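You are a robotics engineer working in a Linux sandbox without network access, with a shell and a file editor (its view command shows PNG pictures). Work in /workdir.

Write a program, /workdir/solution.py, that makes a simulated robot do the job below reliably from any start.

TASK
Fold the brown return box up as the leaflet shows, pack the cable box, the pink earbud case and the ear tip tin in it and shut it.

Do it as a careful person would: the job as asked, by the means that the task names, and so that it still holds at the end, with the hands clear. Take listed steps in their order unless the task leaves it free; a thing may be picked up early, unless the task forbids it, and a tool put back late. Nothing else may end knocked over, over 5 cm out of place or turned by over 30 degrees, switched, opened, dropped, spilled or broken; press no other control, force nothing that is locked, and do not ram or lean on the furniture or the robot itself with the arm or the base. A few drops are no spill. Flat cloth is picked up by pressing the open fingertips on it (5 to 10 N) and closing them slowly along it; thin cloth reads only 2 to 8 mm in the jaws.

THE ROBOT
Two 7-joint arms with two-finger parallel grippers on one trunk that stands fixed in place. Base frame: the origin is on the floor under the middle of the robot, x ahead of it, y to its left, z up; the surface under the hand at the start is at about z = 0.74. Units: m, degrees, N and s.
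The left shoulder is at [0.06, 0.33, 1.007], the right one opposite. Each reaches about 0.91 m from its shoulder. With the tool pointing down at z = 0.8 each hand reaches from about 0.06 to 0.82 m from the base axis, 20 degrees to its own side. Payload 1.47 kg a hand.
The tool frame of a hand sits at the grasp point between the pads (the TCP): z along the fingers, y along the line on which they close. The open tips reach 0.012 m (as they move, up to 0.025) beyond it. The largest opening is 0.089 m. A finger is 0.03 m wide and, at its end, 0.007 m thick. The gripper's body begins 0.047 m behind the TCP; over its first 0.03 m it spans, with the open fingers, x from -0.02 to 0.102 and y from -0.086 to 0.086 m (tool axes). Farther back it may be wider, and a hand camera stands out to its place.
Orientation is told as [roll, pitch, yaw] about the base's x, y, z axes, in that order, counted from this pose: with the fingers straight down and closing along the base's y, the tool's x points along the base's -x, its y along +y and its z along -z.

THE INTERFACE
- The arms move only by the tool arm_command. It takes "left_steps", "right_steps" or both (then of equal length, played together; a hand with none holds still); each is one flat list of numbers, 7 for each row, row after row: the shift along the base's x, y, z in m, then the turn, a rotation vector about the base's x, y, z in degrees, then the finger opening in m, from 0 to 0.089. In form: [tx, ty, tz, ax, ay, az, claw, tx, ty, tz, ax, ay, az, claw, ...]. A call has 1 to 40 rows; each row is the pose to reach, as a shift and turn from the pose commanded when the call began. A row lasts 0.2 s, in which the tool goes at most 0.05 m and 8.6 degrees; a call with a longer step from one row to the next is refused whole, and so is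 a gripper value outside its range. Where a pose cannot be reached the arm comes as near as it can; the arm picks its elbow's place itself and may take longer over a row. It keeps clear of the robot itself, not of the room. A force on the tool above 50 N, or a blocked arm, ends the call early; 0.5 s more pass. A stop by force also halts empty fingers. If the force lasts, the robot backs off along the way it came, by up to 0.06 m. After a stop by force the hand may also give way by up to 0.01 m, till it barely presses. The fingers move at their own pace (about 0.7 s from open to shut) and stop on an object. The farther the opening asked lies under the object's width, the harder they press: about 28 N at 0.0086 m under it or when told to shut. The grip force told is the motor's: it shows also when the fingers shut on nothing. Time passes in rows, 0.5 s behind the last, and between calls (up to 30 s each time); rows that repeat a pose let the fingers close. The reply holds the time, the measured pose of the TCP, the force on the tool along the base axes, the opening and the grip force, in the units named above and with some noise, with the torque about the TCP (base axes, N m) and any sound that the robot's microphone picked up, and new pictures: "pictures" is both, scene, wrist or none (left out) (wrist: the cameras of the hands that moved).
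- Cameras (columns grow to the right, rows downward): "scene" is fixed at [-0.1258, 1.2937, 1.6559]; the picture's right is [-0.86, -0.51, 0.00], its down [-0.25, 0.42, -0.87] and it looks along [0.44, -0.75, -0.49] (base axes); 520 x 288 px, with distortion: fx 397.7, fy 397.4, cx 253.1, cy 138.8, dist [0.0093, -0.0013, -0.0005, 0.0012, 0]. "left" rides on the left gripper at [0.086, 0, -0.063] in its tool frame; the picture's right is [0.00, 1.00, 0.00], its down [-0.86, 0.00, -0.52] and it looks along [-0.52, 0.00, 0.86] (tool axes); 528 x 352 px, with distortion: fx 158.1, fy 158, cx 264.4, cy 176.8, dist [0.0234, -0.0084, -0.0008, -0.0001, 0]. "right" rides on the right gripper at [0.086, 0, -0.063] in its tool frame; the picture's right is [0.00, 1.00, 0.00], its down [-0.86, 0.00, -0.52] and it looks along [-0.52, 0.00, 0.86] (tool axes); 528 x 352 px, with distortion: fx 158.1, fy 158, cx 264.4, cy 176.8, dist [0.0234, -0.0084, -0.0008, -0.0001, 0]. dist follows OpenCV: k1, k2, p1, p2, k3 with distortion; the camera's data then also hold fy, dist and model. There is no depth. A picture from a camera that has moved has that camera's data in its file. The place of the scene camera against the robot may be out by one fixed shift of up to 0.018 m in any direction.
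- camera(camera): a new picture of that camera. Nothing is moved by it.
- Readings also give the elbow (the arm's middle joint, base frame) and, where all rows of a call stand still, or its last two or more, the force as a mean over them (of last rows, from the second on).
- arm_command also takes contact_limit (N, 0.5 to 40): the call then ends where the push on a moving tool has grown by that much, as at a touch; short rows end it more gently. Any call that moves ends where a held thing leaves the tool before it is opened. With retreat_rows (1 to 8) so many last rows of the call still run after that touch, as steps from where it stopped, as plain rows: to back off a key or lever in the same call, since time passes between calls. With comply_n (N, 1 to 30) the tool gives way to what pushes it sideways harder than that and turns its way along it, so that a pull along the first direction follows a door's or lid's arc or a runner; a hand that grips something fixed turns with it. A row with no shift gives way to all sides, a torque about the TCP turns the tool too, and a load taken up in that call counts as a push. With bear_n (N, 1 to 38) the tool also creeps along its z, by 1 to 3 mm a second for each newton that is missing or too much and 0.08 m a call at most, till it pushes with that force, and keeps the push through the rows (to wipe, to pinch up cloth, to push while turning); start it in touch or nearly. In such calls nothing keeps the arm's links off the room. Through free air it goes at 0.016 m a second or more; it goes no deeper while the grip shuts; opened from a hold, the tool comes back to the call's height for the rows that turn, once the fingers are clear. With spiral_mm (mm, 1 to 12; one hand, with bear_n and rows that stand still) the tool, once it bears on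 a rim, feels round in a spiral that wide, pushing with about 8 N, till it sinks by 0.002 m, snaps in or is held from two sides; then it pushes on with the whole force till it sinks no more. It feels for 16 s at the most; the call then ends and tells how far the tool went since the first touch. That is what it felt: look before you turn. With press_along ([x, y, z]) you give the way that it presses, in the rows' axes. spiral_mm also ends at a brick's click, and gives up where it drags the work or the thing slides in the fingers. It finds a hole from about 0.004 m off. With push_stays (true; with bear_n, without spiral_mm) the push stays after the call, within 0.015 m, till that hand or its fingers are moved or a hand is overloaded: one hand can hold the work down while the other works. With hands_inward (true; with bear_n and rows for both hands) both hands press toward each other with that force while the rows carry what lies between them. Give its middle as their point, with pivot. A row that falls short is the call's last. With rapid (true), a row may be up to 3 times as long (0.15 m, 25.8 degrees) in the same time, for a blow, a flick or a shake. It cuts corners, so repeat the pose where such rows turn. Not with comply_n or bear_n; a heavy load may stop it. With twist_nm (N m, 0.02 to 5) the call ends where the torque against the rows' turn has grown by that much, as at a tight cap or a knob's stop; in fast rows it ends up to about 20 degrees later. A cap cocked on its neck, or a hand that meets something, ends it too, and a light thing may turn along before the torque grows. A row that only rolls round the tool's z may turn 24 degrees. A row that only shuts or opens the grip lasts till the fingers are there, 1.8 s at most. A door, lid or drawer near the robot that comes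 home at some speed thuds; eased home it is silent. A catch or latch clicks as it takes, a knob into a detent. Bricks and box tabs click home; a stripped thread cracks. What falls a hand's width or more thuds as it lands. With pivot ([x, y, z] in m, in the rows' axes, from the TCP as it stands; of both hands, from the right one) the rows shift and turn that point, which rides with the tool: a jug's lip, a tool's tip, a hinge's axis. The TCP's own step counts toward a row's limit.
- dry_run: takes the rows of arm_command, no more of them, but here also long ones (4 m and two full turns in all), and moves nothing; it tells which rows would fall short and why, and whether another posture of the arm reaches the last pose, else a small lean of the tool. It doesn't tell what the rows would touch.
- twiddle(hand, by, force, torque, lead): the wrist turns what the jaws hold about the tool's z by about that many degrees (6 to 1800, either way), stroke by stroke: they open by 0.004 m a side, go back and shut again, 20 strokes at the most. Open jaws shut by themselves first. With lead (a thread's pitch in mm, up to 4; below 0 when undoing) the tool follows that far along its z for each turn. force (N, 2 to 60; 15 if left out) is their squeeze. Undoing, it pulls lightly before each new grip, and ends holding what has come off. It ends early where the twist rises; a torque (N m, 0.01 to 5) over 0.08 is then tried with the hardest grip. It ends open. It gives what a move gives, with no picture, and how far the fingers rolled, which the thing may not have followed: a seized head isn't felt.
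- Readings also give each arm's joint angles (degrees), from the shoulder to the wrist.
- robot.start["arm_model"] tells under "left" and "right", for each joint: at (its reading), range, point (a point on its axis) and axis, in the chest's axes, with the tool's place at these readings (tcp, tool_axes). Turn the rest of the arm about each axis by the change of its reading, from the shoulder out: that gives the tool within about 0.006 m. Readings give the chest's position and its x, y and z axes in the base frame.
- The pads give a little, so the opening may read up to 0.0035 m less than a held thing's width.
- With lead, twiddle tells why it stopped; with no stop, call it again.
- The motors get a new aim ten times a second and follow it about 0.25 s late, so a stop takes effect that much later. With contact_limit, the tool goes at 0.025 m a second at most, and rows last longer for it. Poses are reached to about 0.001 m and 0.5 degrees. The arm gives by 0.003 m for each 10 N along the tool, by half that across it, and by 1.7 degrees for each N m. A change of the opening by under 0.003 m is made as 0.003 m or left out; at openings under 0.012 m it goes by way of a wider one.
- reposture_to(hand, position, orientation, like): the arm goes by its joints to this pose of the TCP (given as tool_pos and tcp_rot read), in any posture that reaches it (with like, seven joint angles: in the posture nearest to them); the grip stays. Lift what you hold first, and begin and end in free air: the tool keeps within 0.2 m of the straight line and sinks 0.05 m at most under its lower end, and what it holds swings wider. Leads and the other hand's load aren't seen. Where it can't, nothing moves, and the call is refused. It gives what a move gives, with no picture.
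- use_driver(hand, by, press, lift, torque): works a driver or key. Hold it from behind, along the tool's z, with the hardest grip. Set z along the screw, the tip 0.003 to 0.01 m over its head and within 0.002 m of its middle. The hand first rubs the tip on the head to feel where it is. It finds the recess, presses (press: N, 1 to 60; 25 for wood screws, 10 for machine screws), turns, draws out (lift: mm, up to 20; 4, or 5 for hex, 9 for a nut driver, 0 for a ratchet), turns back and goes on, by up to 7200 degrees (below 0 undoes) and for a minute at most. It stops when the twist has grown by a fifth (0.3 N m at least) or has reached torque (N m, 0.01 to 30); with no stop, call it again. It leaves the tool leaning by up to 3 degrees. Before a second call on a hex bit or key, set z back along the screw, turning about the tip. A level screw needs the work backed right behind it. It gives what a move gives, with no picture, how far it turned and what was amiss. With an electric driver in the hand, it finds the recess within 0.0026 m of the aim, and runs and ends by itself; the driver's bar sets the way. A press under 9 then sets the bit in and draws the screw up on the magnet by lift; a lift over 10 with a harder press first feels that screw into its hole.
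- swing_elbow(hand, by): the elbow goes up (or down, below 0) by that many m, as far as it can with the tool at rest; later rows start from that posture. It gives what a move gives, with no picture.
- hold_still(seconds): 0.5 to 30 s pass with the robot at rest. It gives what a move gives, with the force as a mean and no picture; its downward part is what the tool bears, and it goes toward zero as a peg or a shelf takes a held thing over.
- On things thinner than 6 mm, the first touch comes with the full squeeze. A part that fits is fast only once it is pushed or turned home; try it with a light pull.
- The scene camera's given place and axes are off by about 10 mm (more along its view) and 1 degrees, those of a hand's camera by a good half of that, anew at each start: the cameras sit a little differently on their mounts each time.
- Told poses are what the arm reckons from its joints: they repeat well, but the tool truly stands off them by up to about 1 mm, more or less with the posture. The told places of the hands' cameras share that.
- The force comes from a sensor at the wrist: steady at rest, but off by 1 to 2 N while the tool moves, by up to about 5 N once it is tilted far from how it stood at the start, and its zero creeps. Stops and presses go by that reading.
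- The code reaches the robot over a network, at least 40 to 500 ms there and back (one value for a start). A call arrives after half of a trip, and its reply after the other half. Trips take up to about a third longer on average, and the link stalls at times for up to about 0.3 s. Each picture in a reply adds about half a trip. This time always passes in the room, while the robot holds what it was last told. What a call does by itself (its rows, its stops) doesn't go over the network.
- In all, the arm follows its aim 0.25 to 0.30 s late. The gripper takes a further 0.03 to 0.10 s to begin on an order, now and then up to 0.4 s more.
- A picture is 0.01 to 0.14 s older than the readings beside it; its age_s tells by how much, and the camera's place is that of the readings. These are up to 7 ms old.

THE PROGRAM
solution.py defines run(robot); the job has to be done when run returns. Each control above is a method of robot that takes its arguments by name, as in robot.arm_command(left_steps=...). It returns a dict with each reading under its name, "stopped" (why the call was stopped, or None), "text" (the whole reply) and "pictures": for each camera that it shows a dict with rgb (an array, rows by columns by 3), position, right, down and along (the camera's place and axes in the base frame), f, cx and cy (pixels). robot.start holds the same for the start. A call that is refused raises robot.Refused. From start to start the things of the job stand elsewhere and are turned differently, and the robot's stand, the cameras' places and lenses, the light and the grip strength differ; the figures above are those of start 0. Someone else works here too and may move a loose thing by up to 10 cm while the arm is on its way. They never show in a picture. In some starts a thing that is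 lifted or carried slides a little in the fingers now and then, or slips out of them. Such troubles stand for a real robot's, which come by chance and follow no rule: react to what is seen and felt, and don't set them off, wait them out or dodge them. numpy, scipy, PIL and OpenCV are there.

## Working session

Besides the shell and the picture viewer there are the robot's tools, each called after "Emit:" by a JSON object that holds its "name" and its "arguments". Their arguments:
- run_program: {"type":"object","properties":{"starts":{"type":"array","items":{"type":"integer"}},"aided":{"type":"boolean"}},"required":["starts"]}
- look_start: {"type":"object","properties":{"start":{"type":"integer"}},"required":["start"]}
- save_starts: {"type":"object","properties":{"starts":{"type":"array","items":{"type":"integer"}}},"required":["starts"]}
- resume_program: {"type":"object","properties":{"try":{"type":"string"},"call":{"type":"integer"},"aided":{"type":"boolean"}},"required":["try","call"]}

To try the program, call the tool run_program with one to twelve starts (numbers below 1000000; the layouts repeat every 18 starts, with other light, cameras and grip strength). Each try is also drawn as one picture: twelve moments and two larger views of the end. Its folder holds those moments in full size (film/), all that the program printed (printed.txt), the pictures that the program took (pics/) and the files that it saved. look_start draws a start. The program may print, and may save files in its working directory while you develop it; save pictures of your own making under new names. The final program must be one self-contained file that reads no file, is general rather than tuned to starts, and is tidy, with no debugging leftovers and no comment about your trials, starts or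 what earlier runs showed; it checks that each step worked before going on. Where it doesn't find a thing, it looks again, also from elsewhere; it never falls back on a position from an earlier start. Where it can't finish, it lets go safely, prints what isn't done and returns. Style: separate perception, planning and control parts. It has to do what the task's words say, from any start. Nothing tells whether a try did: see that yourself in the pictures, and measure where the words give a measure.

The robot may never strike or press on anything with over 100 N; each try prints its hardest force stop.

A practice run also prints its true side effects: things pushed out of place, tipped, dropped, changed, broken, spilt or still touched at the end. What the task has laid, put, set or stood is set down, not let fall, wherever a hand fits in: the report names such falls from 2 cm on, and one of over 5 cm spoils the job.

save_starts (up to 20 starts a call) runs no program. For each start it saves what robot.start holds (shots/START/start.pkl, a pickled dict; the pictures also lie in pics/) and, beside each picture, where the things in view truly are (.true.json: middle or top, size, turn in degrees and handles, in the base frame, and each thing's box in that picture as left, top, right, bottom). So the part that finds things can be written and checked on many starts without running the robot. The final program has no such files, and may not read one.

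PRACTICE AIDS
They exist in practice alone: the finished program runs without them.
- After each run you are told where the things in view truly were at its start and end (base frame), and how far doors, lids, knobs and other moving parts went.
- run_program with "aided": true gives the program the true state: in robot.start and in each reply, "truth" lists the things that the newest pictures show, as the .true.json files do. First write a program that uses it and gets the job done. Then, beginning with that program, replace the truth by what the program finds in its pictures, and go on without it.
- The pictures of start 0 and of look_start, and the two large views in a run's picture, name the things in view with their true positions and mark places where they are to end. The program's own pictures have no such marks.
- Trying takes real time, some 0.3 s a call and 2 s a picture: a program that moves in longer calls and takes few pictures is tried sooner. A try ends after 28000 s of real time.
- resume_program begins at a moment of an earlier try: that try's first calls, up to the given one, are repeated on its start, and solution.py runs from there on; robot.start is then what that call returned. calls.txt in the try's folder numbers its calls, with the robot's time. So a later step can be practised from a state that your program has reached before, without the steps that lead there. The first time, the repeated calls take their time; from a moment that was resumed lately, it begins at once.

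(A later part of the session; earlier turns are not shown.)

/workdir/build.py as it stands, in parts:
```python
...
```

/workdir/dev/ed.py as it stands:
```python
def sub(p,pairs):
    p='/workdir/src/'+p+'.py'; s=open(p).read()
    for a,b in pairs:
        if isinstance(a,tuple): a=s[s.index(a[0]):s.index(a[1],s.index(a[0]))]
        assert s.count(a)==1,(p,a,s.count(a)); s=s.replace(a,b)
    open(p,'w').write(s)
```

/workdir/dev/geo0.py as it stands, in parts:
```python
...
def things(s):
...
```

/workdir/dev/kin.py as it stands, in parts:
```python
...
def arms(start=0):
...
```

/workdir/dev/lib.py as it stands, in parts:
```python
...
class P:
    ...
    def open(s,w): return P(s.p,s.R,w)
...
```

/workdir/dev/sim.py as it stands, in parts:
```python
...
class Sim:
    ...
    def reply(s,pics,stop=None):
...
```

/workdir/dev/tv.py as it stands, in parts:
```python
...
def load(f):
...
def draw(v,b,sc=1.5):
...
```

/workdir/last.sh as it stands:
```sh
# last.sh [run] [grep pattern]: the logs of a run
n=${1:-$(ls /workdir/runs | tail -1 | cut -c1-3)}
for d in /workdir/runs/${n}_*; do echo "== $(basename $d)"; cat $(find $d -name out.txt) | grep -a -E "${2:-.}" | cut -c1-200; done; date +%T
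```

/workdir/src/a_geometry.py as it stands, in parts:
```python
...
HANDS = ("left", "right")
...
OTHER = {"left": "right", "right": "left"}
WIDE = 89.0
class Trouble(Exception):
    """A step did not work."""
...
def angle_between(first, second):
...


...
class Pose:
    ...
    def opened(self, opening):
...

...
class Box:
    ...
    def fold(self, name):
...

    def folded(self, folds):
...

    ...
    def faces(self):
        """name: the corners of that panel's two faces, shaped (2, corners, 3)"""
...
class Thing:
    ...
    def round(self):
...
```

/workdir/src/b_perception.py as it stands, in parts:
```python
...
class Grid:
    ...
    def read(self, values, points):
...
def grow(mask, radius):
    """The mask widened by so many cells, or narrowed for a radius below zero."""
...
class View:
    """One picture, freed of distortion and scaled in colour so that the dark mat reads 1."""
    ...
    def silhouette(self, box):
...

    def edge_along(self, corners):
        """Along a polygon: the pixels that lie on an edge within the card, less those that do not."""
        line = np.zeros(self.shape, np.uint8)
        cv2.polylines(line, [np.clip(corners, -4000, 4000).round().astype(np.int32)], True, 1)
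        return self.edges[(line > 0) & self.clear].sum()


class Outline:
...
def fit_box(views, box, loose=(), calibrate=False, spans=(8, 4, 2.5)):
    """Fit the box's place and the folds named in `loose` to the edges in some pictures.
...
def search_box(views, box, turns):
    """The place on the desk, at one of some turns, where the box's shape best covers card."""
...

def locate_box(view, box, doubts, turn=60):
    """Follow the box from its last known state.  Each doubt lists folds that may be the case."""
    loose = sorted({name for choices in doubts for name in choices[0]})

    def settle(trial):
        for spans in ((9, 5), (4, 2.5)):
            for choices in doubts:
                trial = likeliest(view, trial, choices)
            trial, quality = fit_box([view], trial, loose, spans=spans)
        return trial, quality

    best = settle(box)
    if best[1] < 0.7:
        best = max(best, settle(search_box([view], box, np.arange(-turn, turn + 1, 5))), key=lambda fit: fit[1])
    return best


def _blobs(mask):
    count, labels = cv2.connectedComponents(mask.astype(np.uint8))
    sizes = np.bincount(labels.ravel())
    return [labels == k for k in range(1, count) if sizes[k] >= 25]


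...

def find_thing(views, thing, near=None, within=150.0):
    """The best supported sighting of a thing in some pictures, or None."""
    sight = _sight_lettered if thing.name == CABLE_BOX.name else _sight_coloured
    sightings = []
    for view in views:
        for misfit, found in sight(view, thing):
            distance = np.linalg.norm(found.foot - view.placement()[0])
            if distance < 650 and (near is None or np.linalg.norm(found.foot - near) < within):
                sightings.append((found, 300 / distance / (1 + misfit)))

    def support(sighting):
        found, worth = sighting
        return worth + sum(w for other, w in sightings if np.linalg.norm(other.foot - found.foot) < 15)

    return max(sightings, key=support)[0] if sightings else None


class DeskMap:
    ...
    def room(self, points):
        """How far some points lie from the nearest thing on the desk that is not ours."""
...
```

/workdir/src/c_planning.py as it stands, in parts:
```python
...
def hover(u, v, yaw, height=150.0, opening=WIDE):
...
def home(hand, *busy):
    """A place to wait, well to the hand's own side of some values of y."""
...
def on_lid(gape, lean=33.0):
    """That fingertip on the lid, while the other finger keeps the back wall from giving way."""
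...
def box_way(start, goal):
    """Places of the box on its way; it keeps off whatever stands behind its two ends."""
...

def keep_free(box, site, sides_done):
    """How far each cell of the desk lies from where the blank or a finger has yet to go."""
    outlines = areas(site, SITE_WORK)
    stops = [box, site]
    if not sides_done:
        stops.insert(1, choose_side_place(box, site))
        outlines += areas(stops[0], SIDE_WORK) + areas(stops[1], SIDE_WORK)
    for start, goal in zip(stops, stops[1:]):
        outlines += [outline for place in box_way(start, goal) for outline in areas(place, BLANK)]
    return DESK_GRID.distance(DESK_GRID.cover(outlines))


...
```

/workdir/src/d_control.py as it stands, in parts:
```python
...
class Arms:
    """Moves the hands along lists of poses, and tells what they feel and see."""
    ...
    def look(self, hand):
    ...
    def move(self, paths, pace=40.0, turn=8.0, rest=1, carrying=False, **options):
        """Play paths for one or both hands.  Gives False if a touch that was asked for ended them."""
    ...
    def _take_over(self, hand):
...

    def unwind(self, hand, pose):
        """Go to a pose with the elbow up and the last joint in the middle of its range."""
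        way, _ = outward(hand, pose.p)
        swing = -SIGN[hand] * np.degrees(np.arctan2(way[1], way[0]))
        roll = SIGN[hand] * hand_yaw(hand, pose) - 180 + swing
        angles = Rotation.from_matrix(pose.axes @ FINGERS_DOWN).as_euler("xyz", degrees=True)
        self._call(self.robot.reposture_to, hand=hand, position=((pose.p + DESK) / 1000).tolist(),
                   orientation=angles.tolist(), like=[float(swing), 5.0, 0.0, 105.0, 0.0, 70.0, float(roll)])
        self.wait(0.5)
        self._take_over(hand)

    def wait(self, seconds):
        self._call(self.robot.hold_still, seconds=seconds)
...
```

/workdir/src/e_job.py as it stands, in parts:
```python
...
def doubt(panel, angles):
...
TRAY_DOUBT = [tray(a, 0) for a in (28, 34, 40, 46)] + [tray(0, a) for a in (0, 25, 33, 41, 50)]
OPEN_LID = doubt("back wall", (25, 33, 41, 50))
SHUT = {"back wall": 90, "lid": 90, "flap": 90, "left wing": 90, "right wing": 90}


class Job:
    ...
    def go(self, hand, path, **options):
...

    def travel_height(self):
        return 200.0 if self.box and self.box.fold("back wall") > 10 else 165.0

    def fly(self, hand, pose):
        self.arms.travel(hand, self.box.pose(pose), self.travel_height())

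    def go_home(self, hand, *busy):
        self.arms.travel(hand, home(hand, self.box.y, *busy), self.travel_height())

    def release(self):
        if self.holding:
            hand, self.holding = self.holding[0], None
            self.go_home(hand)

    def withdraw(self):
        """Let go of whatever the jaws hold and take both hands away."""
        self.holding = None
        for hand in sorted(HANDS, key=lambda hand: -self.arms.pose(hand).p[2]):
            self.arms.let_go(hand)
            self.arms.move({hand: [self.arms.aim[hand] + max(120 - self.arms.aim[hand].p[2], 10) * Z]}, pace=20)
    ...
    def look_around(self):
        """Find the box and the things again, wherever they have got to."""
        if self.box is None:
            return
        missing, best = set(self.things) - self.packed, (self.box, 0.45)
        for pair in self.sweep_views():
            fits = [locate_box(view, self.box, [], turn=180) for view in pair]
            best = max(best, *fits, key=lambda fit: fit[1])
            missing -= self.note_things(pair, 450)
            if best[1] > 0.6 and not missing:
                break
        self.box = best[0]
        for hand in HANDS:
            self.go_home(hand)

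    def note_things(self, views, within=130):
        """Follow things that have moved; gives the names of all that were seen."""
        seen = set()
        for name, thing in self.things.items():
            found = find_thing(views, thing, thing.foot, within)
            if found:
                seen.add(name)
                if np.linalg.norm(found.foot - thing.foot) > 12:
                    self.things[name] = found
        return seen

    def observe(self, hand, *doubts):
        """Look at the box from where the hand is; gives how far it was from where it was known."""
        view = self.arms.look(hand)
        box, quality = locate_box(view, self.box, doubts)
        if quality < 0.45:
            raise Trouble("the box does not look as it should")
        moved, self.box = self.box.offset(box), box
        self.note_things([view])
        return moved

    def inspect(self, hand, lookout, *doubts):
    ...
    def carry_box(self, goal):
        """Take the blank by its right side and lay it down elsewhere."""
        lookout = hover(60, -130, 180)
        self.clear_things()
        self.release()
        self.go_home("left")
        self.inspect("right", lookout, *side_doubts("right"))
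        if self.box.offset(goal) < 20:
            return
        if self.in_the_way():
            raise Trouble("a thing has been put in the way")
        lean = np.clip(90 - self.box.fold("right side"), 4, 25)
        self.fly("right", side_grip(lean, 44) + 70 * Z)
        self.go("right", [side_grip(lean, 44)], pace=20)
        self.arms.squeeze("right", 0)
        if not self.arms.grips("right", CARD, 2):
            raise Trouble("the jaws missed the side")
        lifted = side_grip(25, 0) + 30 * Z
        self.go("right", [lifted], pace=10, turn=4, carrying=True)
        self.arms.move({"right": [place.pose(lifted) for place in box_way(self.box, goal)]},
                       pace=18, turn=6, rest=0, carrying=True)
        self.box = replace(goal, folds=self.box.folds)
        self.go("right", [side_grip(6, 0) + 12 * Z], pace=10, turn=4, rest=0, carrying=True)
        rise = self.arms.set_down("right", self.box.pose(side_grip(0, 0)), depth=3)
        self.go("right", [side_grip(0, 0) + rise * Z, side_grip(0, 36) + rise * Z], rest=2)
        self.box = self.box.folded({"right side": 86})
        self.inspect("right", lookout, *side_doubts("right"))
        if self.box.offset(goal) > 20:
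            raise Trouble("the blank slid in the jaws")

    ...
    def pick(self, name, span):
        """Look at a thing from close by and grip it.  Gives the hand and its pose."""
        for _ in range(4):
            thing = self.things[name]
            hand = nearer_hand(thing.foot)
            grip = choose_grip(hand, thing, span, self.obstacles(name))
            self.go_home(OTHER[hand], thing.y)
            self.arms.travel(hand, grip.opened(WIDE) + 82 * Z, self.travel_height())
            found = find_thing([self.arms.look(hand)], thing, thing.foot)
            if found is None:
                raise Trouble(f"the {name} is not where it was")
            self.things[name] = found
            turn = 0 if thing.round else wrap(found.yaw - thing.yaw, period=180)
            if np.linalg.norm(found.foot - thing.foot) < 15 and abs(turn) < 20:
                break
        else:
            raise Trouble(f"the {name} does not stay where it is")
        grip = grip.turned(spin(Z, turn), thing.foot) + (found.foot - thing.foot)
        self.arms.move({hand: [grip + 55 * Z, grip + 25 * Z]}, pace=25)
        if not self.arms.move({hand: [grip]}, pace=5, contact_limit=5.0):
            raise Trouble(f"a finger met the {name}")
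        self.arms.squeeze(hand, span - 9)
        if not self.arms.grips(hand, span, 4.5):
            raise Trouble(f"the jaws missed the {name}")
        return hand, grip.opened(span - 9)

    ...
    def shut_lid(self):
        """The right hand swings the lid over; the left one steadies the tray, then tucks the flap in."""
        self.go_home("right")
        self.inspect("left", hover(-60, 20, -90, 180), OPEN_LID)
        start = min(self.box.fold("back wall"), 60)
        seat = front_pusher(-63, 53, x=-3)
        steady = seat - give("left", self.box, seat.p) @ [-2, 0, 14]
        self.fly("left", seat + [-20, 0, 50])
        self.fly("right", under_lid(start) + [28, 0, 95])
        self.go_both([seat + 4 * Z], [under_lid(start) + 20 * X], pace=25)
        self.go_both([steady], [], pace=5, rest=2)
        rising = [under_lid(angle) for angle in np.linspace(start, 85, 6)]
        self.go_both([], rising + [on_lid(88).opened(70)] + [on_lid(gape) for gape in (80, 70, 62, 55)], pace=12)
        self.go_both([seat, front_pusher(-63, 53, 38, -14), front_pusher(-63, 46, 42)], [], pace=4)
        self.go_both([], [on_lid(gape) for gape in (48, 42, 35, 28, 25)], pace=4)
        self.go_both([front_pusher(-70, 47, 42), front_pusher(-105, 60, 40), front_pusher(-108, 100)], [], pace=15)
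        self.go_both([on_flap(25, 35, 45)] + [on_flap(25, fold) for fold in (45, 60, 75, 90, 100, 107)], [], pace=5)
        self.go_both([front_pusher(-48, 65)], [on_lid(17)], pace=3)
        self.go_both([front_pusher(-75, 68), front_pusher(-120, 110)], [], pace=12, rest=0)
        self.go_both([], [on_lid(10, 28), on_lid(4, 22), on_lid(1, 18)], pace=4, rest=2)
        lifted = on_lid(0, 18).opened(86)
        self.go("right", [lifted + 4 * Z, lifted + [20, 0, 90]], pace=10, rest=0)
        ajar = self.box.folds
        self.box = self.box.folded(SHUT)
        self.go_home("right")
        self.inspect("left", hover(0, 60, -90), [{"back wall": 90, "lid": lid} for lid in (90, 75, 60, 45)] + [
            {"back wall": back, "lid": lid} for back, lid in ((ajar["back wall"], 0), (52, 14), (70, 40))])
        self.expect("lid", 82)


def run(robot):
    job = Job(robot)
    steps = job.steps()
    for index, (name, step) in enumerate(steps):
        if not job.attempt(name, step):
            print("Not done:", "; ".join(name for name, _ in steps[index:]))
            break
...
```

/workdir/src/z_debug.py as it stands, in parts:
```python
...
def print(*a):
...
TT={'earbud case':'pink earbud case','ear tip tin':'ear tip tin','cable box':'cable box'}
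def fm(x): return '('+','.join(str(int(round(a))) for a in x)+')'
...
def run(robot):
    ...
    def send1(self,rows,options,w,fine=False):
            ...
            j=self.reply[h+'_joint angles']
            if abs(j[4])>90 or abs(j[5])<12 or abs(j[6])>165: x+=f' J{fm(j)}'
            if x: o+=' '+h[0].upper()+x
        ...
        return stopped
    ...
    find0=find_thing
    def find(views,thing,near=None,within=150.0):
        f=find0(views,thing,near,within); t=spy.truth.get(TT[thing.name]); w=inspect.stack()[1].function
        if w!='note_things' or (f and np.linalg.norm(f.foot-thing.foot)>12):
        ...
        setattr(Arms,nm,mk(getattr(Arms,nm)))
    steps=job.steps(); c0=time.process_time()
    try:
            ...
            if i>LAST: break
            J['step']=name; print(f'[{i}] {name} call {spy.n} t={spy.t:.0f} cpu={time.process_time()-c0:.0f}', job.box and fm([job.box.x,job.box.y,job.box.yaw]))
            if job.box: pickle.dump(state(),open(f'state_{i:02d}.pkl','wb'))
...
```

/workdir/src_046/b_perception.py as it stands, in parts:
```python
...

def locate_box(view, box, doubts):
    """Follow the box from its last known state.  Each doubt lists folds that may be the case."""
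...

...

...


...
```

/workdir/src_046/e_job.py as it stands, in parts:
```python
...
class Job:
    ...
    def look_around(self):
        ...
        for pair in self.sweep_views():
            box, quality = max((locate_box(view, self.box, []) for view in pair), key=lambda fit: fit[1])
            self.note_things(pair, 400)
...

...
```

```bash
cd /workdir && cp -r src src_051 && ./last.sh 051 '^\[|^[a-zA-Z]|stopped|reach|note_things' | cut -c1-190; awk '/^\[8\]/,0' runs/051_start16/out.txt | cut -c1-170 | head -40
```

```text
== 051_start12
[0] find the box and the things call 0 t=0 cpu=0 None
[1] raise the right side call 10 t=17 cpu=4 (468,-68,28)
[2] raise the left side call 49 t=108 cpu=7 (468,-69,28)
[3] lay the box crosswise call 76 t=172 cpu=8 (469,-68,28)
[4] fold the back ears in call 93 t=208 cpu=10 (474,23,-89)
[5] fold the front ears in call 112 t=262 cpu=13 (475,21,-90)
[6] raise the front wall call 133 t=318 cpu=16 (473,21,-90)
[7] lock the inner wall call 154 t=373 cpu=18 (474,18,-89)
[8] crease the back wall call 171 t=414 cpu=20 (472,21,-89)
[9] fold the left wing call 183 t=442 cpu=22 (472,19,-89)
[10] fold the right wing call 208 t=499 cpu=25 (472,22,-89)
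[11] fold the flap call 226 t=540 cpu=27 (473,23,-89)
[12] raise the back wall call 244 t=579 cpu=28 (472,23,-89)
[13] pack the cable box call 257 t=608 cpu=30 (471,18,-89)
[14] pack the earbud case call 271 t=638 cpu=32 (472,17,-89)
[15] pack the ear tip tin call 285 t=670 cpu=33 (472,17,-89)
[16] shut the lid call 300 t=705 cpu=35 (473,17,-89)
shut the lid: the lid stands at 66 degrees only
  #333 travel L e(4,3,78)  left hand out of reach, approached as far as the arm can: row 13 (row 13: the arm would meet the other arm; short by 0.005 m and 10.0 degrees) 
shut the lid: the left hand cannot reach there
  #344 note_things cable box (759,328,98) err(228,311,7)
  #351 travel L e(4,2,79) w8.2  left hand out of reach, approached as far as the arm can: row 12 (row 12: the arm would meet the other arm; short by 0.001 m and 3.0 degrees) 
shut the lid: the left hand cannot reach there
  #369 travel L e(5,2,78) w7.5  left hand out of reach, approached as far as the arm can: row 12 (row 12: the arm would meet the other arm; short by 0.002 m and 4.0 degrees) 
shut the lid: the left hand cannot reach there
FAILED shut the lid
== 051_start14
[0] find the box and the things call 0 t=0 cpu=0 None
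[1] raise the right side call 10 t=16 cpu=5 (360,-13,37)
[2] raise the left side call 48 t=102 cpu=7 (360,-12,37)
[3] lay the box crosswise call 90 t=191 cpu=10 (461,19,-60)
[4] fold the back ears in call 107 t=228 cpu=12 (473,19,-90)
[5] fold the front ears in call 126 t=282 cpu=15 (475,18,-90)
[6] raise the front wall call 147 t=338 cpu=19 (474,21,-90)
[7] lock the inner wall call 168 t=392 cpu=21 (473,18,-90)
[8] crease the back wall call 184 t=429 cpu=22 (470,17,-90)
[9] fold the left wing call 196 t=456 cpu=24 (471,17,-91)
[10] fold the right wing call 221 t=512 cpu=27 (472,21,-91)
[11] fold the flap call 239 t=553 cpu=29 (473,20,-91)
[12] raise the back wall call 257 t=592 cpu=32 (474,22,-91)
[13] pack the cable box call 270 t=620 cpu=33 (470,18,-92)
[14] pack the earbud case call 285 t=656 cpu=36 (470,17,-92)
[15] pack the ear tip tin call 299 t=689 cpu=37 (472,18,-92)
[16] shut the lid call 313 t=718 cpu=39 (470,18,-92)
DONE t=776
== 051_start16
[0] find the box and the things call 0 t=0 cpu=0 None
[1] raise the right side call 10 t=16 cpu=4 (573,-144,14)
[2] raise the left side call 48 t=107 cpu=6 (573,-145,14)
[3] lay the box crosswise call 75 t=174 cpu=9 (573,-144,14)
[4] fold the back ears in call 92 t=213 cpu=11 (513,21,-90)
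[5] fold the front ears in call 111 t=268 cpu=14 (513,20,-90)
[6] raise the front wall call 132 t=326 cpu=17 (510,21,-90)
[7] lock the inner wall call 153 t=382 cpu=19 (510,19,-90)
[8] crease the back wall call 169 t=421 cpu=21 (509,20,-90)
  #172 travel R e(10,2,64)  right hand out of reach, approached as far as the arm can: row 4 (row 4: joint 1 at its end (1 is at the shoulder); short by 0.01 m and 0.0 degrees) 
crease the back wall: the right hand cannot reach there
  #188 travel R e(12,3,65)  right hand out of reach, approached as far as the arm can: row 4 (row 4: joint 1 at its end (1 is at the shoulder); short by 0.012 m and 1.0 degrees) 
crease the back wall: the right hand cannot reach there
  #204 travel R e(9,2,64)  right hand out of reach, approached as far as the arm can: row 4 (row 4: joint 1 at its end (1 is at the shoulder); short by 0.01 m and 0.0 degrees) 
crease the back wall: the right hand cannot reach there
  #220 travel R e(9,3,63)  right hand out of reach, approached as far as the arm can: row 4 (row 4: joint 1 at its end (1 is at the shoulder); short by 0.009 m and 0.0 degrees) 
crease the back wall: the right hand cannot reach there
FAILED crease the back wall
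== 051_start4
[0] find the box and the things call 0 t=0 cpu=0 None
[1] raise the right side call 10 t=17 cpu=4 (538,-287,263)
  #24 travel R e(-385,-109,23) w50.8  right hand out of reach, approached as far as the arm can: row 3 (row 3: the arm would meet the other arm; short by 0.031 m and 0.0 degrees) 
raise the right side: the right hand cannot reach there
  #28 travel R e(-621,-220,-47)  right hand out of reach, approached as far as the arm can: row 1 (row 1: the arm would meet the other arm; short by 0.019 m and 0.0 degrees) 
raise the right side: the right hand cannot reach there
[2] raise the left side call 76 t=167 cpu=9 (538,-288,263)
  #93 note_things earbud case (284,197,-5) err(-6,13,-5)
[3] lay the box crosswise call 118 t=264 cpu=12 (463,-1,-61)
[4] fold the back ears in call 135 t=301 cpu=14 (472,-1,-90)
[5] fold the front ears in call 154 t=358 cpu=17 (475,-2,-90)
[6] raise the front wall call 175 t=415 cpu=20 (476,0,-90)
[7] lock the inner wall call 196 t=473 cpu=23 (475,-3,-90)
[8] crease the back wall call 212 t=512 cpu=24 (471,-3,-90)
[9] fold the left wing call 224 t=540 cpu=26 (471,-4,-90)
[10] fold the right wing call 249 t=596 cpu=28 (469,0,-91)
[11] fold the flap call 267 t=640 cpu=31 (470,-1,-90)
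[12] raise the back wall call 285 t=681 cpu=33 (472,0,-91)
[13] pack the cable box call 298 t=711 cpu=34 (470,-4,-91)
[14] pack the earbud case call 312 t=743 cpu=36 (471,-4,-91)
[15] pack the ear tip tin call 329 t=779 cpu=37 (476,-3,-92)
[16] shut the lid call 344 t=814 cpu=39 (472,-4,-92)
shut the lid: the lid stands at 65 degrees only
DONE t=948
13:48:21
[8] crease the back wall call 169 t=421 cpu=21 (509,20,-90)
  #171 see R q0.88 mv1.5 err(-1,0,0) bw=-0 tip=-3 | 
  #172 travel R e(10,2,64)  right hand out of reach, approached as far as the arm can: row 4 (row 4: joint 1 at its end (1 is at the shoulder); short by 0.01 m and 0.0 de
crease the back wall: the right hand cannot reach there
  #180 see L q0.88 mv2.1 err(0,-1,0)  | 
  #180 see R q0.82 mv2.8 err(-2,-2,0)  | 
  #183 see L q0.79 mv3.9 err(1,3,0)  | 
  #183 see R q0.96 mv1.6 err(-2,-1,0)  | 
  #187 see R q0.89 mv1.6 err(0,0,0) bw=-0 tip=-4 | 
  #188 travel R e(12,3,65)  right hand out of reach, approached as far as the arm can: row 4 (row 4: joint 1 at its end (1 is at the shoulder); short by 0.012 m and 1.0 d
crease the back wall: the right hand cannot reach there
  #196 see L q0.90 mv1.6 err(1,-1,0)  | 
  #196 see R q0.77 mv2.2 err(-2,-2,0)  | 
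  #199 see L q0.80 mv2.8 err(1,2,0)  | 
  #199 see R q0.94 mv1.3 err(-1,-1,0)  | 
  #203 see R q0.87 mv1.2 err(0,0,0) bw=-0 tip=-3 | 
  #204 travel R e(9,2,64)  right hand out of reach, approached as far as the arm can: row 4 (row 4: joint 1 at its end (1 is at the shoulder); short by 0.01 m and 0.0 deg
crease the back wall: the right hand cannot reach there
  #206 withdraw:105 R e(2,2,0)  
  #212 see L q0.82 mv1.3 err(1,-1,0)  | 
  #212 see R q0.73 mv1.4 err(-2,-1,0)  | 
  #215 see L q0.79 mv3.1 err(1,2,0)  | 
  #215 see R q0.95 mv1.5 err(-2,-1,0)  | 
  #219 see R q0.88 mv1.8 err(0,0,0) bw=-1 tip=-3 | 
  #220 travel R e(9,3,63)  right hand out of reach, approached as far as the arm can: row 4 (row 4: joint 1 at its end (1 is at the shoulder); short by 0.009 m and 0.0 de
crease the back wall: the right hand cannot reach there
FAILED crease the back wall
```

```bash
cd /workdir && for s in 12 4 14; do awk '/^\[16\]/,0' runs/051_start$s/out.txt | cut -c1-150 | head -24 | grep -v "^  #.*see [LR] q....... *mv.*)  | $"; done; awk '/^\[1\]/,/^\[2\]/' runs/051_start4/out.txt | cut -c1-150 | head -30; head -c 600 runs/051_start16/calls.txt
```

```text
[16] shut the lid call 300 t=705 cpu=35 (473,17,-89)
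  #303 see L q0.73 mv1.5 err(0,-1,0) bw=36 | 
  #307 shut_lid:530 L e(0,2,6) F(-1,0,10)  
  #308 shut_lid:532 L e(0,2,6) F(-1,0,9) BW=90 LID=34 
  #309 shut_lid:533 L e(-1,1,6) F(-3,-1,11)  
  #310 shut_lid:534 L e(-1,1,6) F(-3,0,11) LID=64 
  #312 shut_lid:536 BW=85 LID=72 FL=98 
  #313 shut_lid:537 RB=90 LID=78 FL=94 
  #315 shut_lid:539 BW=87 LID=92 FL=88 
  #319 see L q0.71 mv2.7 err(0,-2,0) bw=87 lid=66 | 
shut the lid: the lid stands at 66 degrees only
  #326 see L q0.80 mv1.6 err(-1,0,0)  | 
  #326 see R q0.80 mv449.5 err(-1,1,180)  | 
  #332 see L q0.58 mv1.1 err(-2,1,180) bw=50 | 
  #333 travel L e(4,3,78)  left hand out of reach, approached as far as the arm can: row 13 (row 13: the arm would meet the other arm; short by 0.005 
shut the lid: the left hand cannot reach there
  #341 see L q0.49 mv0.7 err(-2,0,180)  | 
  #341 see R q0.48 mv431.3 err(-17,-1,0)  | 
  #344 see L q0.77 mv447.2 err(-1,-6,0)  | 
  #344 see R q0.92 mv2.6 err(0,-1,180)  | 
  #344 note_things cable box (759,328,98) err(228,311,7)
  #350 see L q0.53 mv2.4 err(-2,0,180) bw=50 | 
  #351 travel L e(4,2,79) w8.2  left hand out of reach, approached as far as the arm can: row 12 (row 12: the arm would meet the other arm; short by 0
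shut the lid: the left hand cannot reach there
[16] shut the lid call 344 t=814 cpu=39 (472,-4,-92)
  #347 see L q0.87 mv3.6 err(-2,3,0) bw=36 | 
  #351 shut_lid:530 L e(1,1,5) F(-2,-3,14)  
  #352 shut_lid:532 L e(0,1,5) F(-2,-2,14) BW=90 LID=34 
  #353 shut_lid:533 L e(-1,1,6) F(-4,-3,16)  
  #354 shut_lid:534 L e(-1,1,6) F(-4,-2,15) LID=63 
  #356 shut_lid:536 BW=85 LID=72 FL=100 
  #357 shut_lid:537 R F(6,-2,5) RB=89 LID=78 FL=94 
  #359 shut_lid:539 BW=88 LID=92 FL=87 
  #363 see L q0.64 mv6.0 err(-2,7,-1) bw=87 lid=65 | 
shut the lid: the lid stands at 65 degrees only
  #370 see L q0.91 mv6.3 err(-3,1,-1)  | 
  #370 see R q0.87 mv448.2 err(0,1,179)  | 
  #375 see L q0.52 mv2.2 err(-2,2,-1) bw=50 | 
  #379 shut_lid:530 L e(0,2,5) F(-1,-1,12)  
  #380 shut_lid:532 L e(0,2,5) F(-1,-1,11)  
  #389 travel R w86.3  
  #391 see L q0.55 mv7.0 err(-3,6,-1) bw=-36 lid=90 | 
  #392 withdraw:105 R w86.3  
  #395 travel R w86.3  
DONE t=948

[16] shut the lid call 313 t=718 cpu=39 (470,18,-92)
  #316 see L q0.73 mv3.6 err(-1,1,0) bw=35 | 
  #320 shut_lid:530 L e(-1,2,5) F(-2,-2,12)  
  #321 shut_lid:532 L e(-1,2,5) F(-2,-1,11) BW=90 LID=34 
  #322 shut_lid:533 L e(-2,1,5) F(-3,-2,12)  
  #323 shut_lid:534 L e(-2,2,5) F(-2,-2,12) LID=64 
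  #325 shut_lid:536 BW=85 LID=71 FL=101 
  #326 shut_lid:537 LID=77 FL=96 
  #327 shut_lid:538 FL=94 
  #328 shut_lid:539 BW=88 LID=93 FL=87 
  #332 see L q0.48 mv2.8 err(0,1,0) bw=-38 lid=90 | 
DONE t=776

[1] raise the right side call 10 t=17 cpu=4 (538,-287,263)
  #13 pick earbud case (300,-35,0) err(-2,-1,0)
  #16 pick:479 R w44.1  
  #18 put:486 R w44.1  
  #20 set_down 0.8
  #24 travel R e(-385,-109,23) w50.8  right hand out of reach, approached as far as the arm can: row 3 (row 3: the arm would meet the other arm; short
raise the right side: the right hand cannot reach there
  #28 travel R e(-621,-220,-47)  right hand out of reach, approached as far as the arm can: row 1 (row 1: the arm would meet the other arm; short by 0
raise the right side: the right hand cannot reach there
  #36 see L q1.00 mv0.8 err(-2,-1,0)  | 
  #36 see R q1.00 mv0.6 err(-2,-1,0)  | 
  #41 pick ear tip tin (349,-215,80) err(-1,-1,0)
  #44 pick:479 R w38.4  
  #46 put:486 R w38.4  
  #48 set_down 0.7
  #55 see R q0.97 mv1.5 err(-1,-2,0) rs=-0 | 
  #58 press L e(-2,-2,-5) F(5,6,27)  
  #60 see R q0.98 mv0.3 err(-1,-2,0) rs=-1 | 
  #63 feel_desk 0.8
  #64 curl_edge:237 R F(-1,-5,5)  
  #65 curl_edge:242 R e(0,-6,-1) F(-1,-10,4)  
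  #66 curl_edge:245 R e(0,-5,-1) F(0,-9,3)  
  #67 curl_edge:247 R J(-80,-12,87,168,-31,-10,138)  
  #68 fold_panel:259 R J(-46,-7,51,164,-32,-1,134)  
  #69 fold_panel:261 R e(0,0,4) F(1,-7,10)  
  #71 make_up R e(0,0,3) F(0,-7,11)  
  #76 see R q0.91 mv1.8 err(-1,-1,-1) rb=-41 rf=-46 rs=84 | RS=84 RF=-42 RB=-42
[2] raise the left side call 76 t=167 cpu=9 (538,-288,263)
1 4.2 s reposture_to
2 5.4 s hold_still
3 8.6 s reposture_to
4 9.8 s hold_still
5 12.0 s arm_command
6 12.2 s camera
7 12.6 s camera
8 16.5 s arm_command
9 16.7 s camera
10 17.1 s camera
11 24.1 s arm_command
12 28.6 s arm_command
13 28.7 s camera
14 30.8 s arm_command
15 32.7 s arm_command
16 34.6 s arm_command
17 36.2 s arm_command
18 38.7 s arm_command
19 40.2 s arm_command
20 42.5 s arm_command
21 44.1 s arm_command
22 45.6 s arm_command
23 47.1 s arm_command
24 51.1 s arm_command
25 52.2 s arm_command
26 55.1 s arm_command
27 55.3 s camera
28 57.0 s arm_command
29 59.0 s arm_command
30 61
```

```bash
cd /workdir && cat dev/tv.py && python3 - <<'EOF'
import pickle,cv2,numpy as np
ims=[]
for f in ('051_start12/view_319_left','051_start4/view_363_left','051_start14/view_332_left','051_start12/view_344_left'):
    d=pickle.load(open(f'/workdir/runs/{f}.pkl','rb')); ims.append(d['pic']['rgb'][...,::-1])
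cv2.imwrite('/workdir/v/f.png',np.vstack([np.hstack(ims[:2]),np.hstack(ims[2:])]))
EOF
```

```text
"tv.py 'run glob' call... : replay locate_box on saved views with given doubts (python expr in D env var)"
import sys,pickle,glob,os
exec(''.join(open(f'/workdir/src/{n}.py').read() for n in ('a_geometry','b_perception','c_planning','d_control','e_job')))
SH={'left side':'LS','right side':'RS','left front ear':'LF','right front ear':'RF','left back ear':'LB','right back ear':'RB','front wall':'FW','wall top':'WT','inner wall':'IW','back wall':'BW','lid':'LID','left wing':'LW','right wing':'RW','flap':'FL','tipped':'TIP'}
TN={'left wing':'left lid wing','right wing':'right lid wing','flap':'lid flap'}
def load(f):
    d=pickle.load(open(f,'rb')); return d,View(d['pic'],d['hand'],d['balls'],d['mounts']),Box(*d['box'])
def draw(v,b,sc=1.5):
    im=np.clip(v.image*70,0,255).astype(np.uint8)[...,::-1].copy(); im[~v.clear]//=2; im=cv2.resize(im,None,fx=sc,fy=sc,interpolation=cv2.INTER_CUBIC)
    for f in b.faces().values(): cv2.polylines(im,[np.clip((v.project(f[1])+.5)*sc-.5,-3000,3000).round().astype(np.int32)],True,(255,255,0),1)
    return im
if __name__=='__main__':
    ims=[]
    for f in sorted(sum((glob.glob('/workdir/runs/'+a) for a in sys.argv[2:]),[])):
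        d,v,b=load(f); D=eval(sys.argv[1]); r,q=locate_box(v,b,D); L=sorted({n for c in D for n in c[0]}); T=d['truth']
        print(f[14:],f'q{q:.2f} mv{b.offset(r):.1f}',' '.join(f"{SH[n]}={r.fold(n):.0f}/{T.get('brown return box '+TN.get(n,n),{}).get('now',float('nan')):.0f}" for n in L)); ims.append(draw(v,r))
    ims=ims[:4]; ims+=[ims[0]*0]*(len(ims)%2); cv2.imwrite('/workdir/v/f.png',np.vstack([np.hstack(ims[i:i+2]) for i in range(0,len(ims),2)]))Traceback (most recent call last):
  File "<stdin>", line 4, in <module>
FileNotFoundError: [Errno 2] No such file or directory: '/workdir/runs/051_start12/view_344_left.pkl'
```

View /workdir/v/f.png

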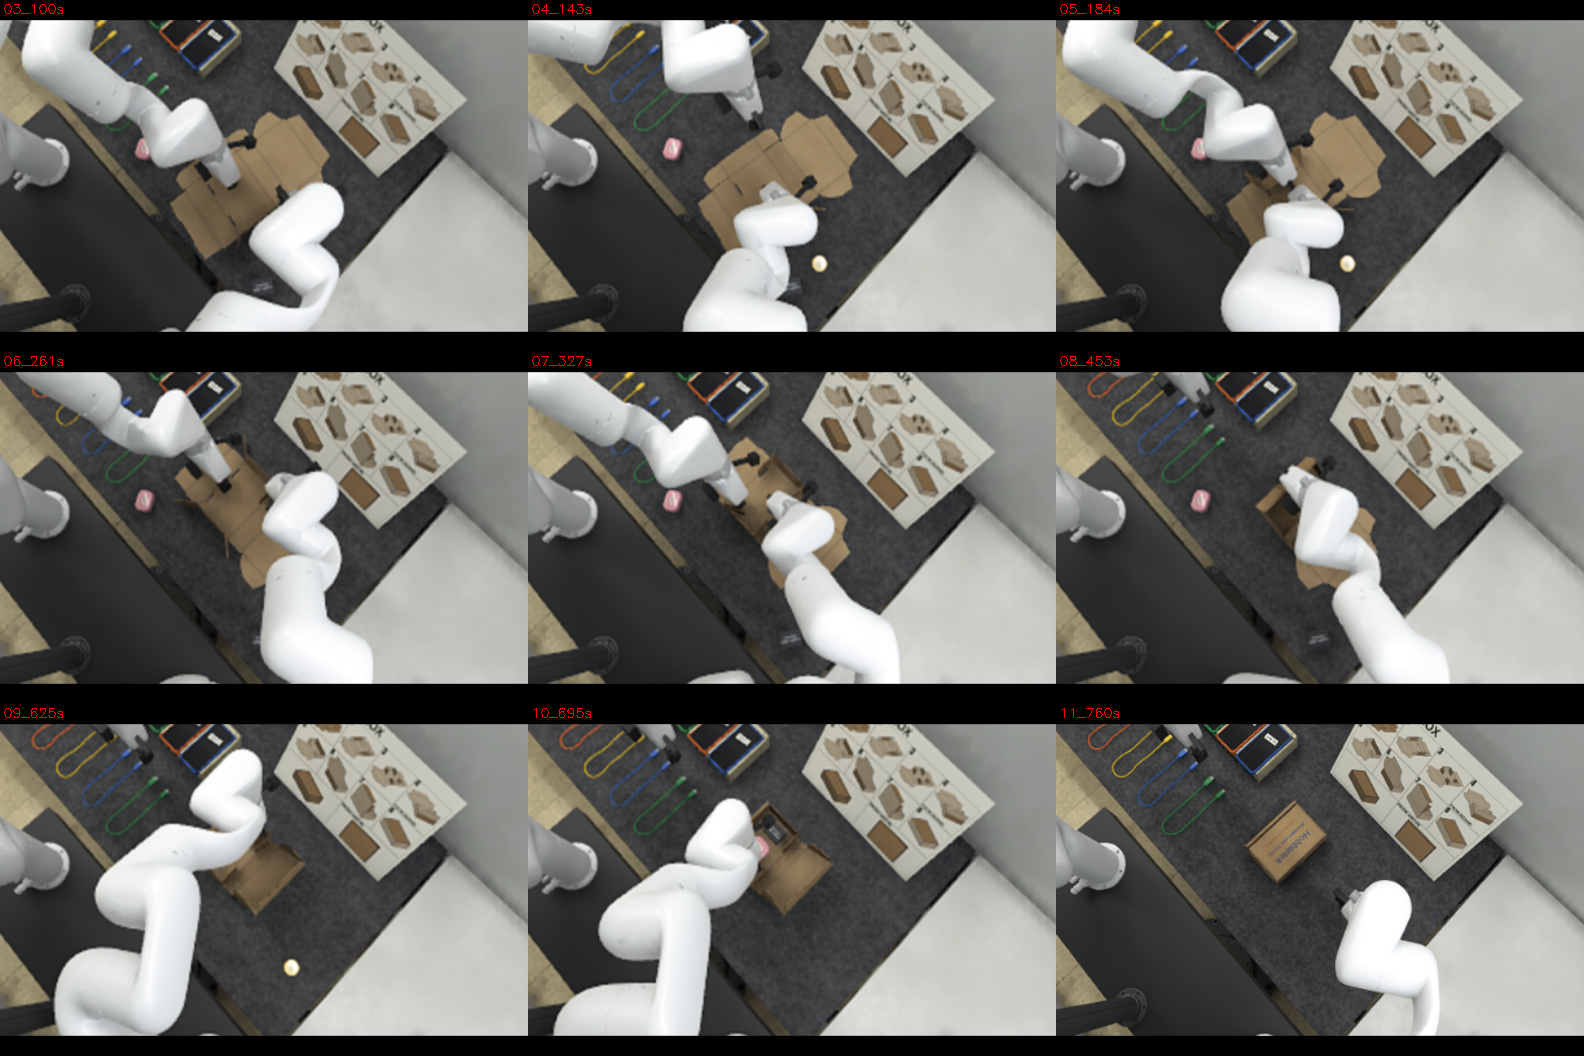

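```bash
cd /workdir && python3 - <<'EOF'
import sys; exec(open('/workdir/dev/tv.py').read().split("if __name")[0])
ims=[]
for f in ('051_start12/view_319_left','051_start4/view_363_left','051_start14/view_332_left','051_start12/view_343_left'):
    d,v,b=load(f'/workdir/runs/{f}.pkl'); b=b.folded(SHUT); b,q=fit_box([v],b); print(q); im=draw(v,b,1)
    cv2.drawContours(im,cv2.findContours(v.card.astype(np.uint8),cv2.RETR_LIST,1)[0],-1,(0,0,255),1); ims.append(im)
cv2.imwrite('/workdir/v/f.png',np.vstack([np.hstack(ims[:2]),np.hstack(ims[2:])]))
EOF
```

```text
0.5584415584415584
0.580952380952381
0.5144230769230769
0.7547169811320755
```

View /workdir/v/f.png

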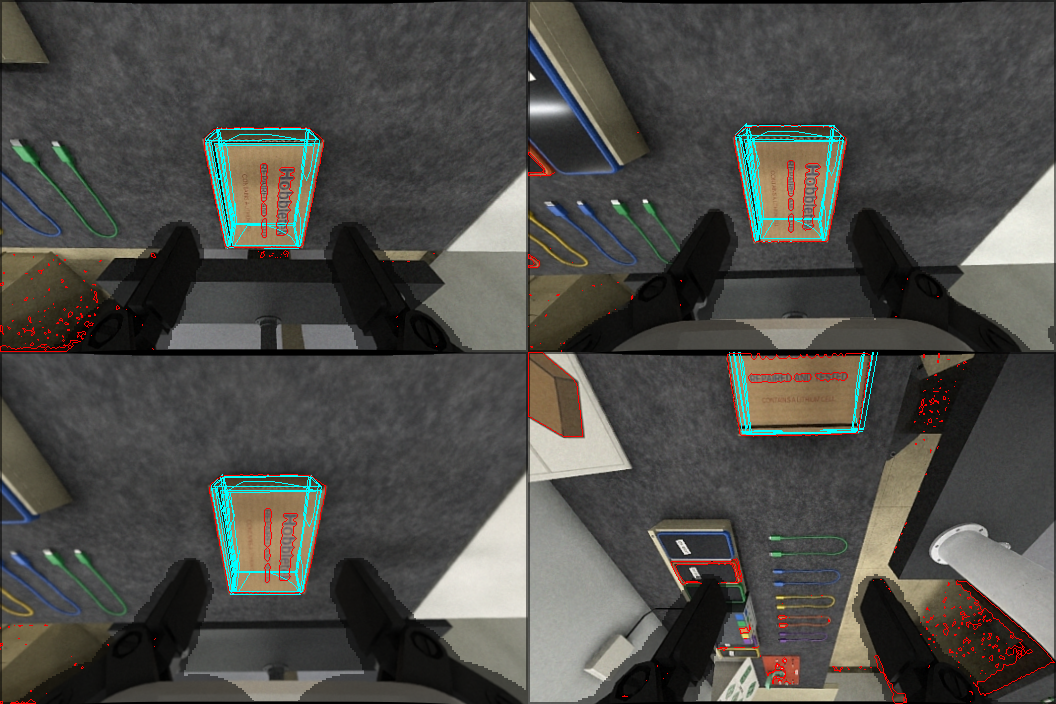

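```bash
cd /workdir && python3 - <<'EOF'
exec(open('dev/ed.py').read())
sub('b_perception',[
('''    def edge_along(self''','''    def stray_card(self, box):
        """The share of card in a band just outside the box's outline."""
        body = self.silhouette(box)
        return self.card[grow(body, 14) & ~grow(body, 3) & self.clear].mean()

    def edge_along(self'''),
("def locate_box(view, box, doubts, turn=60):","def locate_box(view, box, doubts):"),
(('    best = settle(box)','def _blobs'),'''    near = settle(box)
    if near[1] > 0.7:
        return near
    far = settle(search_box([view], box, np.arange(-60, 61, 5)))
    return far if far[1] > near[1] + 0.1 else near


'''),
("def find_thing(views, thing, near=None, within=150.0):","def find_thing(views, thing, possible=lambda foot: True):"),
("(near is None or np.linalg.norm(found.foot - near) < within)","possible(found.foot)"),
])
sub('d_control',[
('''    def unwind(self''','''    def twisted(self, hand):
        """Whether the upper arm or the forearm has rolled so far that a joint may soon be at its end."""
        angles = self.reply[f"{hand}_joint angles"]
        return max(abs(angles[2]), abs(angles[4])) > 100

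    def unwind(self'''),
('''        self.wait(0.5)
        self._take_over(hand)
''','''        self.wait(0.5)
        self._take_over(hand)
        self.adrift.discard(hand)
'''),
])
sub('e_job',[
(('    def travel_height','    def release'),'''    def travel_height(self):
        return max(165.0, max(face[..., 2].max() for face in self.box.faces().values()) + 75)

    def travel(self, hand, pose):
        if self.arms.twisted(hand):
            self.go_home(hand)
        self.arms.travel(hand, pose, self.travel_height())

    def fly(self, hand, pose):
        self.travel(hand, self.box.pose(pose))

    def go_home(self, hand, *busy):
        pose = home(hand, self.box.y, self.arms.aim[OTHER[hand]].p[1], *busy)
        self.arms.travel(hand, pose, self.travel_height())
        if self.arms.twisted(hand):
            self.arms.move({hand: [pose + 80 * Z]})
            self.arms.unwind(hand, pose + 80 * Z)

'''),
("self.arms.travel(hand, grip.opened(WIDE) + 82 * Z, self.travel_height())","self.travel(hand, grip.opened(WIDE) + 82 * Z)"),
("locate_box(view, self.box, [], turn=180)","locate_box(view, self.box, [])"),
(('    def note_things(','    def observe('),'''    def sight(self, views, name, within):
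        """A thing as these pictures show it, on the free desk and not too far from where it was."""
        thing = self.things[name]
        return find_thing(views, thing,
                          lambda foot: np.linalg.norm(foot - thing.foot) < within and self.desk.room(foot) > 8)

    def note_things(self, views, within=130):
        """Follow things that have moved; gives the names of all that were seen."""
        seen = {name: self.sight(views, name, 60 if name in self.packed else within) for name in self.things}
        for name, found in seen.items():
            if found and np.linalg.norm(found.foot - self.things[name].foot) > 12:
                self.things[name] = found
        return {name for name, found in seen.items() if found}

'''),
("find_thing([self.arms.look(hand)], thing, thing.foot)","self.sight([self.arms.look(hand)], name, 150)"),
('''        self.arms.move({"right": [place.pose(lifted) for place in box_way(self.box, goal)]},
                       pace=18, turn=6, rest=0, carrying=True)
        self.box = replace(goal, folds=self.box.folds)
''','''        places = box_way(self.box, goal)
        try:
            self.arms.move({"right": [place.pose(lifted) for place in places]}, pace=18, turn=6, carrying=True)
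        finally:
            self.box = nearest_place(places, lifted, self.arms.pose("right"))
'''),
('''OPEN_LID = doubt("back wall", (25, 33, 41, 50))
SHUT = {"back wall": 90, "lid": 90,''','''OPEN_LID = doubt("back wall", (25, 33, 41, 50))
BENT_LID = [{"back wall": back, "lid": lid} for back, lid in ((40, 0), (50, 15), (50, 48), (70, 48), (87, 92))]
SHUT = {"back wall": 87, "lid": 92,'''),
('''hover(-60, 20, -90, 180), OPEN_LID)
        start''','''hover(-70, 20, -90, 180), BENT_LID if self.box.fold("lid") else OPEN_LID)
        start'''),
('''        rising = [under''','''        self.box = self.box.folded(BENT_LID[2])
        rising = [under'''),
(('        lifted = on_lid(0, 18)','def run(robot)'),'''        borne_up = self.arms.pose("right").p[2] - self.arms.aim["right"].p[2]
        lifted = on_lid(0, 18).opened(86)
        self.go("right", [lifted + 4 * Z, lifted + [20, 0, 90]], pace=10, rest=0)
        if borne_up > 6:
            raise Trouble("the lid does not go down")
        self.go_home("right")
        self.fly("left", hover(0, 60, -90, 170))
        view = self.arms.look("left")
        box, quality = locate_box(view, self.box.folded(SHUT), [])
        if quality < 0.3 or view.stray_card(box) > 0.08:
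            raise Trouble("the lid has not stayed shut")
        self.box = box


'''),
])
sub('c_planning',[
('''def keep_free(''','''def nearest_place(places, grip, hand_pose):
    """The place of a carried box that agrees best with where the hand is."""
    return min(places, key=lambda place: np.linalg.norm(place.pose(grip).p - hand_pose.p)
               + 2 * angle_between(place.pose(grip).axes, hand_pose.axes))


def keep_free('''),
])
sub('z_debug',[
("def find(views,thing,near=None,within=150.0):\n        f=find0(views,thing,near,within); t=spy.truth.get(TT[thing.name]); w=inspect.stack()[1].function",
 "def find(views,thing,*a):\n        f=find0(views,thing,*a); t=spy.truth.get(TT[thing.name]); w=[x.function for x in inspect.stack(0)[1:4] if x.function not in('sight','<dictcomp>','<listcomp>')][0]"),
("if abs(j[4])>90 or abs(j[5])<12 or abs(j[6])>165:","if max(abs(j[2]),abs(j[4]))>100 or abs(j[0])>130 or abs(j[6])>165:"),
("    steps=job.steps();","""    uw0=Arms.unwind
    def uw(self,h,p):
        j=self.reply[h+'_joint angles']; t=spy.t; uw0(self,h,p)
        if job.box: print(f'  #{spy.n} unwind {h} {fm(j)} -> {fm(self.reply[h+"_joint angles"])} {spy.t-t:.0f}s')
    Arms.unwind=uw
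    sc0=View.stray_card
    def sc(self,b): r=sc0(self,b); print(f'  stray {r:.3f}'); return r
    View.stray_card=sc
    steps=job.steps();"""),
("job.box and fm([job.box.x,job.box.y,job.box.yaw]))","job.box and fm([job.box.x,job.box.y,job.box.yaw]),*[fm(job.arms.reply[h+'_joint angles'][0:5:2]) for h in HANDS])"),
])
EOF
python3 - <<'EOF'
import sys; exec(open('/workdir/dev/tv.py').read().split("if __name")[0])
for f in ('051_start12/view_319_left','051_start4/view_363_left','051_start14/view_332_left','046_start11/view_323_left','051_start12/view_303_left','051_start4/view_347_left'):
    d,v,b=load(f'/workdir/runs/{f}.pkl'); b,q=locate_box(v,b.folded(SHUT),[]); print(f,round(q,2),round(v.stray_card(b),3))
EOF
python3 build.py tries=3 pics=shut
```

```text
051_start12/view_319_left 0.84 0.008
051_start4/view_363_left 0.89 0.0
051_start14/view_332_left 0.76 0.0
046_start11/view_323_left 0.91 0.0
051_start12/view_303_left 0.46 0.258
051_start4/view_347_left 0.54 0.255
```

Emit:
{"name": "resume_program", "arguments": {"try": "051_start16", "call": 169, "aided": true}}

```text
start 16: the program ran to its end; ended at 498 s after 37 calls; force stops 0; side effects: none; picture: runs/052_start16/film.png
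truly, at the start (base frame, m): brown return box middle [0.573, -0.145, 0.741], turned -76.0 degrees; cable box middle [0.732, -0.306, 0.749], turned 100.0 degrees; brown return box inside top [0.575, -0.144, 0.743], turned -76.0 degrees; pink earbud case middle [0.641, 0.113, 0.751], turned 5.0 degrees; ear tip tin middle [0.4, -0.34, 0.748], turned 43.0 degrees; brown return box right front ear middle [0.517, -0.279, 0.741], turned to -0.0 degrees (shut 90.0, open 0.0); brown return box inner wall middle [0.435, -0.179, 0.741], turned to -0.0 degrees (shut 90.0, open 0.0); brown return box wall top middle [0.462, -0.173, 0.741], turned to -0.0 degrees (shut 90.0, open 0.0); brown return box front wall middle [0.489, -0.166, 0.741], turned to -0.0 degrees (shut 90.0, open 0.0); brown return box right side middle [0.602, -0.258, 0.741], turned to 0.0 degrees (shut 90.0, open 0.0); brown return box left front ear middle [0.46, -0.053, 0.741], turned to -0.0 degrees (shut 90.0, open 0.0); brown return box left side middle [0.545, -0.031, 0.741], turned to 0.0 degrees (shut 90.0, open 0.0); brown return box right back ear middle [0.685, -0.237, 0.741], turned to 0.0 degrees (shut 90.0, open 0.0); duster middle [0.582, -0.666, 0.761], its own corners [[0.541, -0.584, 0.751], [0.58, -0.636, 0.741], [0.683, -0.723, 0.754], [0.547, -0.592, 0.762]], 21% lying open; brown return box back wall middle [0.657, -0.123, 0.741], turned to -0.0 degrees (shut 90.0, open 0.0); brown return box left back ear middle [0.629, -0.011, 0.741], turned to 0.0 degrees (shut 90.0, open 0.0)
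truly, at the end (base frame, m): brown return box middle [0.509, 0.018, 0.741], turned 180.0 degrees; cable box middle [0.732, -0.306, 0.749], turned 100.0 degrees; brown return box inside top [0.509, 0.016, 0.743], turned 180.0 degrees; pink earbud case middle [0.615, 0.24, 0.751], turned 5.0 degrees; ear tip tin middle [0.4, -0.34, 0.748], turned 43.0 degrees; brown return box wall top middle [0.509, 0.076, 0.792], turned to 81.3 degrees (shut 90.0, open 0.0); brown return box inner wall middle [0.509, 0.073, 0.768], turned to 97.7 degrees (shut 90.0, open 0.0); brown return box front wall middle [0.509, 0.08, 0.767], turned to 89.5 degrees (shut 90.0, open 0.0); brown return box left side middle [0.599, 0.018, 0.767], turned to 91.4 degrees (shut 90.0, open 0.0); brown return box right side middle [0.418, 0.018, 0.767], turned to 91.5 degrees (shut 90.0, open 0.0); brown return box left back ear middle [0.571, -0.039, 0.766], turned to 92.0 degrees (shut 90.0, open 0.0); brown return box right back ear middle [0.446, -0.039, 0.766], turned to 93.0 degrees (shut 90.0, open 0.0); green lead middle [0.47, 0.334, 0.742]; brown return box back wall middle [0.509, -0.069, 0.742], turned to 0.1 degrees (shut 90.0, open 0.0); blue lead middle [0.47, 0.452, 0.742]; green narrow plug middle [0.579, 0.308, 0.744], turned -90.0 degrees
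truly, parts that move: brown return box right front ear turns from 90 (shut) to 0 (open) degrees: -0 at the start, -70.1 to 160 on the way, 89.6 at the end; brown return box inner wall turns from 90 (shut) to 0 (open) degrees: -0 at the start, -0 to 109 on the way, 97.7 at the end; brown return box wall top turns from 90 (shut) to 0 (open) degrees: -0 at the start, -0 to 98.9 on the way, 81.3 at the end; brown return box front wall turns from 90 (shut) to 0 (open) degrees: -0 at the start, -0.1 to 90.5 on the way, 89.5 at the end; brown return box right side turns from 90 (shut) to 0 (open) degrees: 0 at the start, 0 to 158.2 on the way, 91.5 at the end; brown return box left front ear turns from 90 (shut) to 0 (open) degrees: -0 at the start, -70.9 to 157.6 on the way, 89.6 at the end; brown return box left side turns from 90 (shut) to 0 (open) degrees: 0 at the start, 0 to 158.5 on the way, 91.4 at the end; brown return box right back ear turns from 90 (shut) to 0 (open) degrees: 0 at the start, -70 to 161.7 on the way, 93 at the end
```

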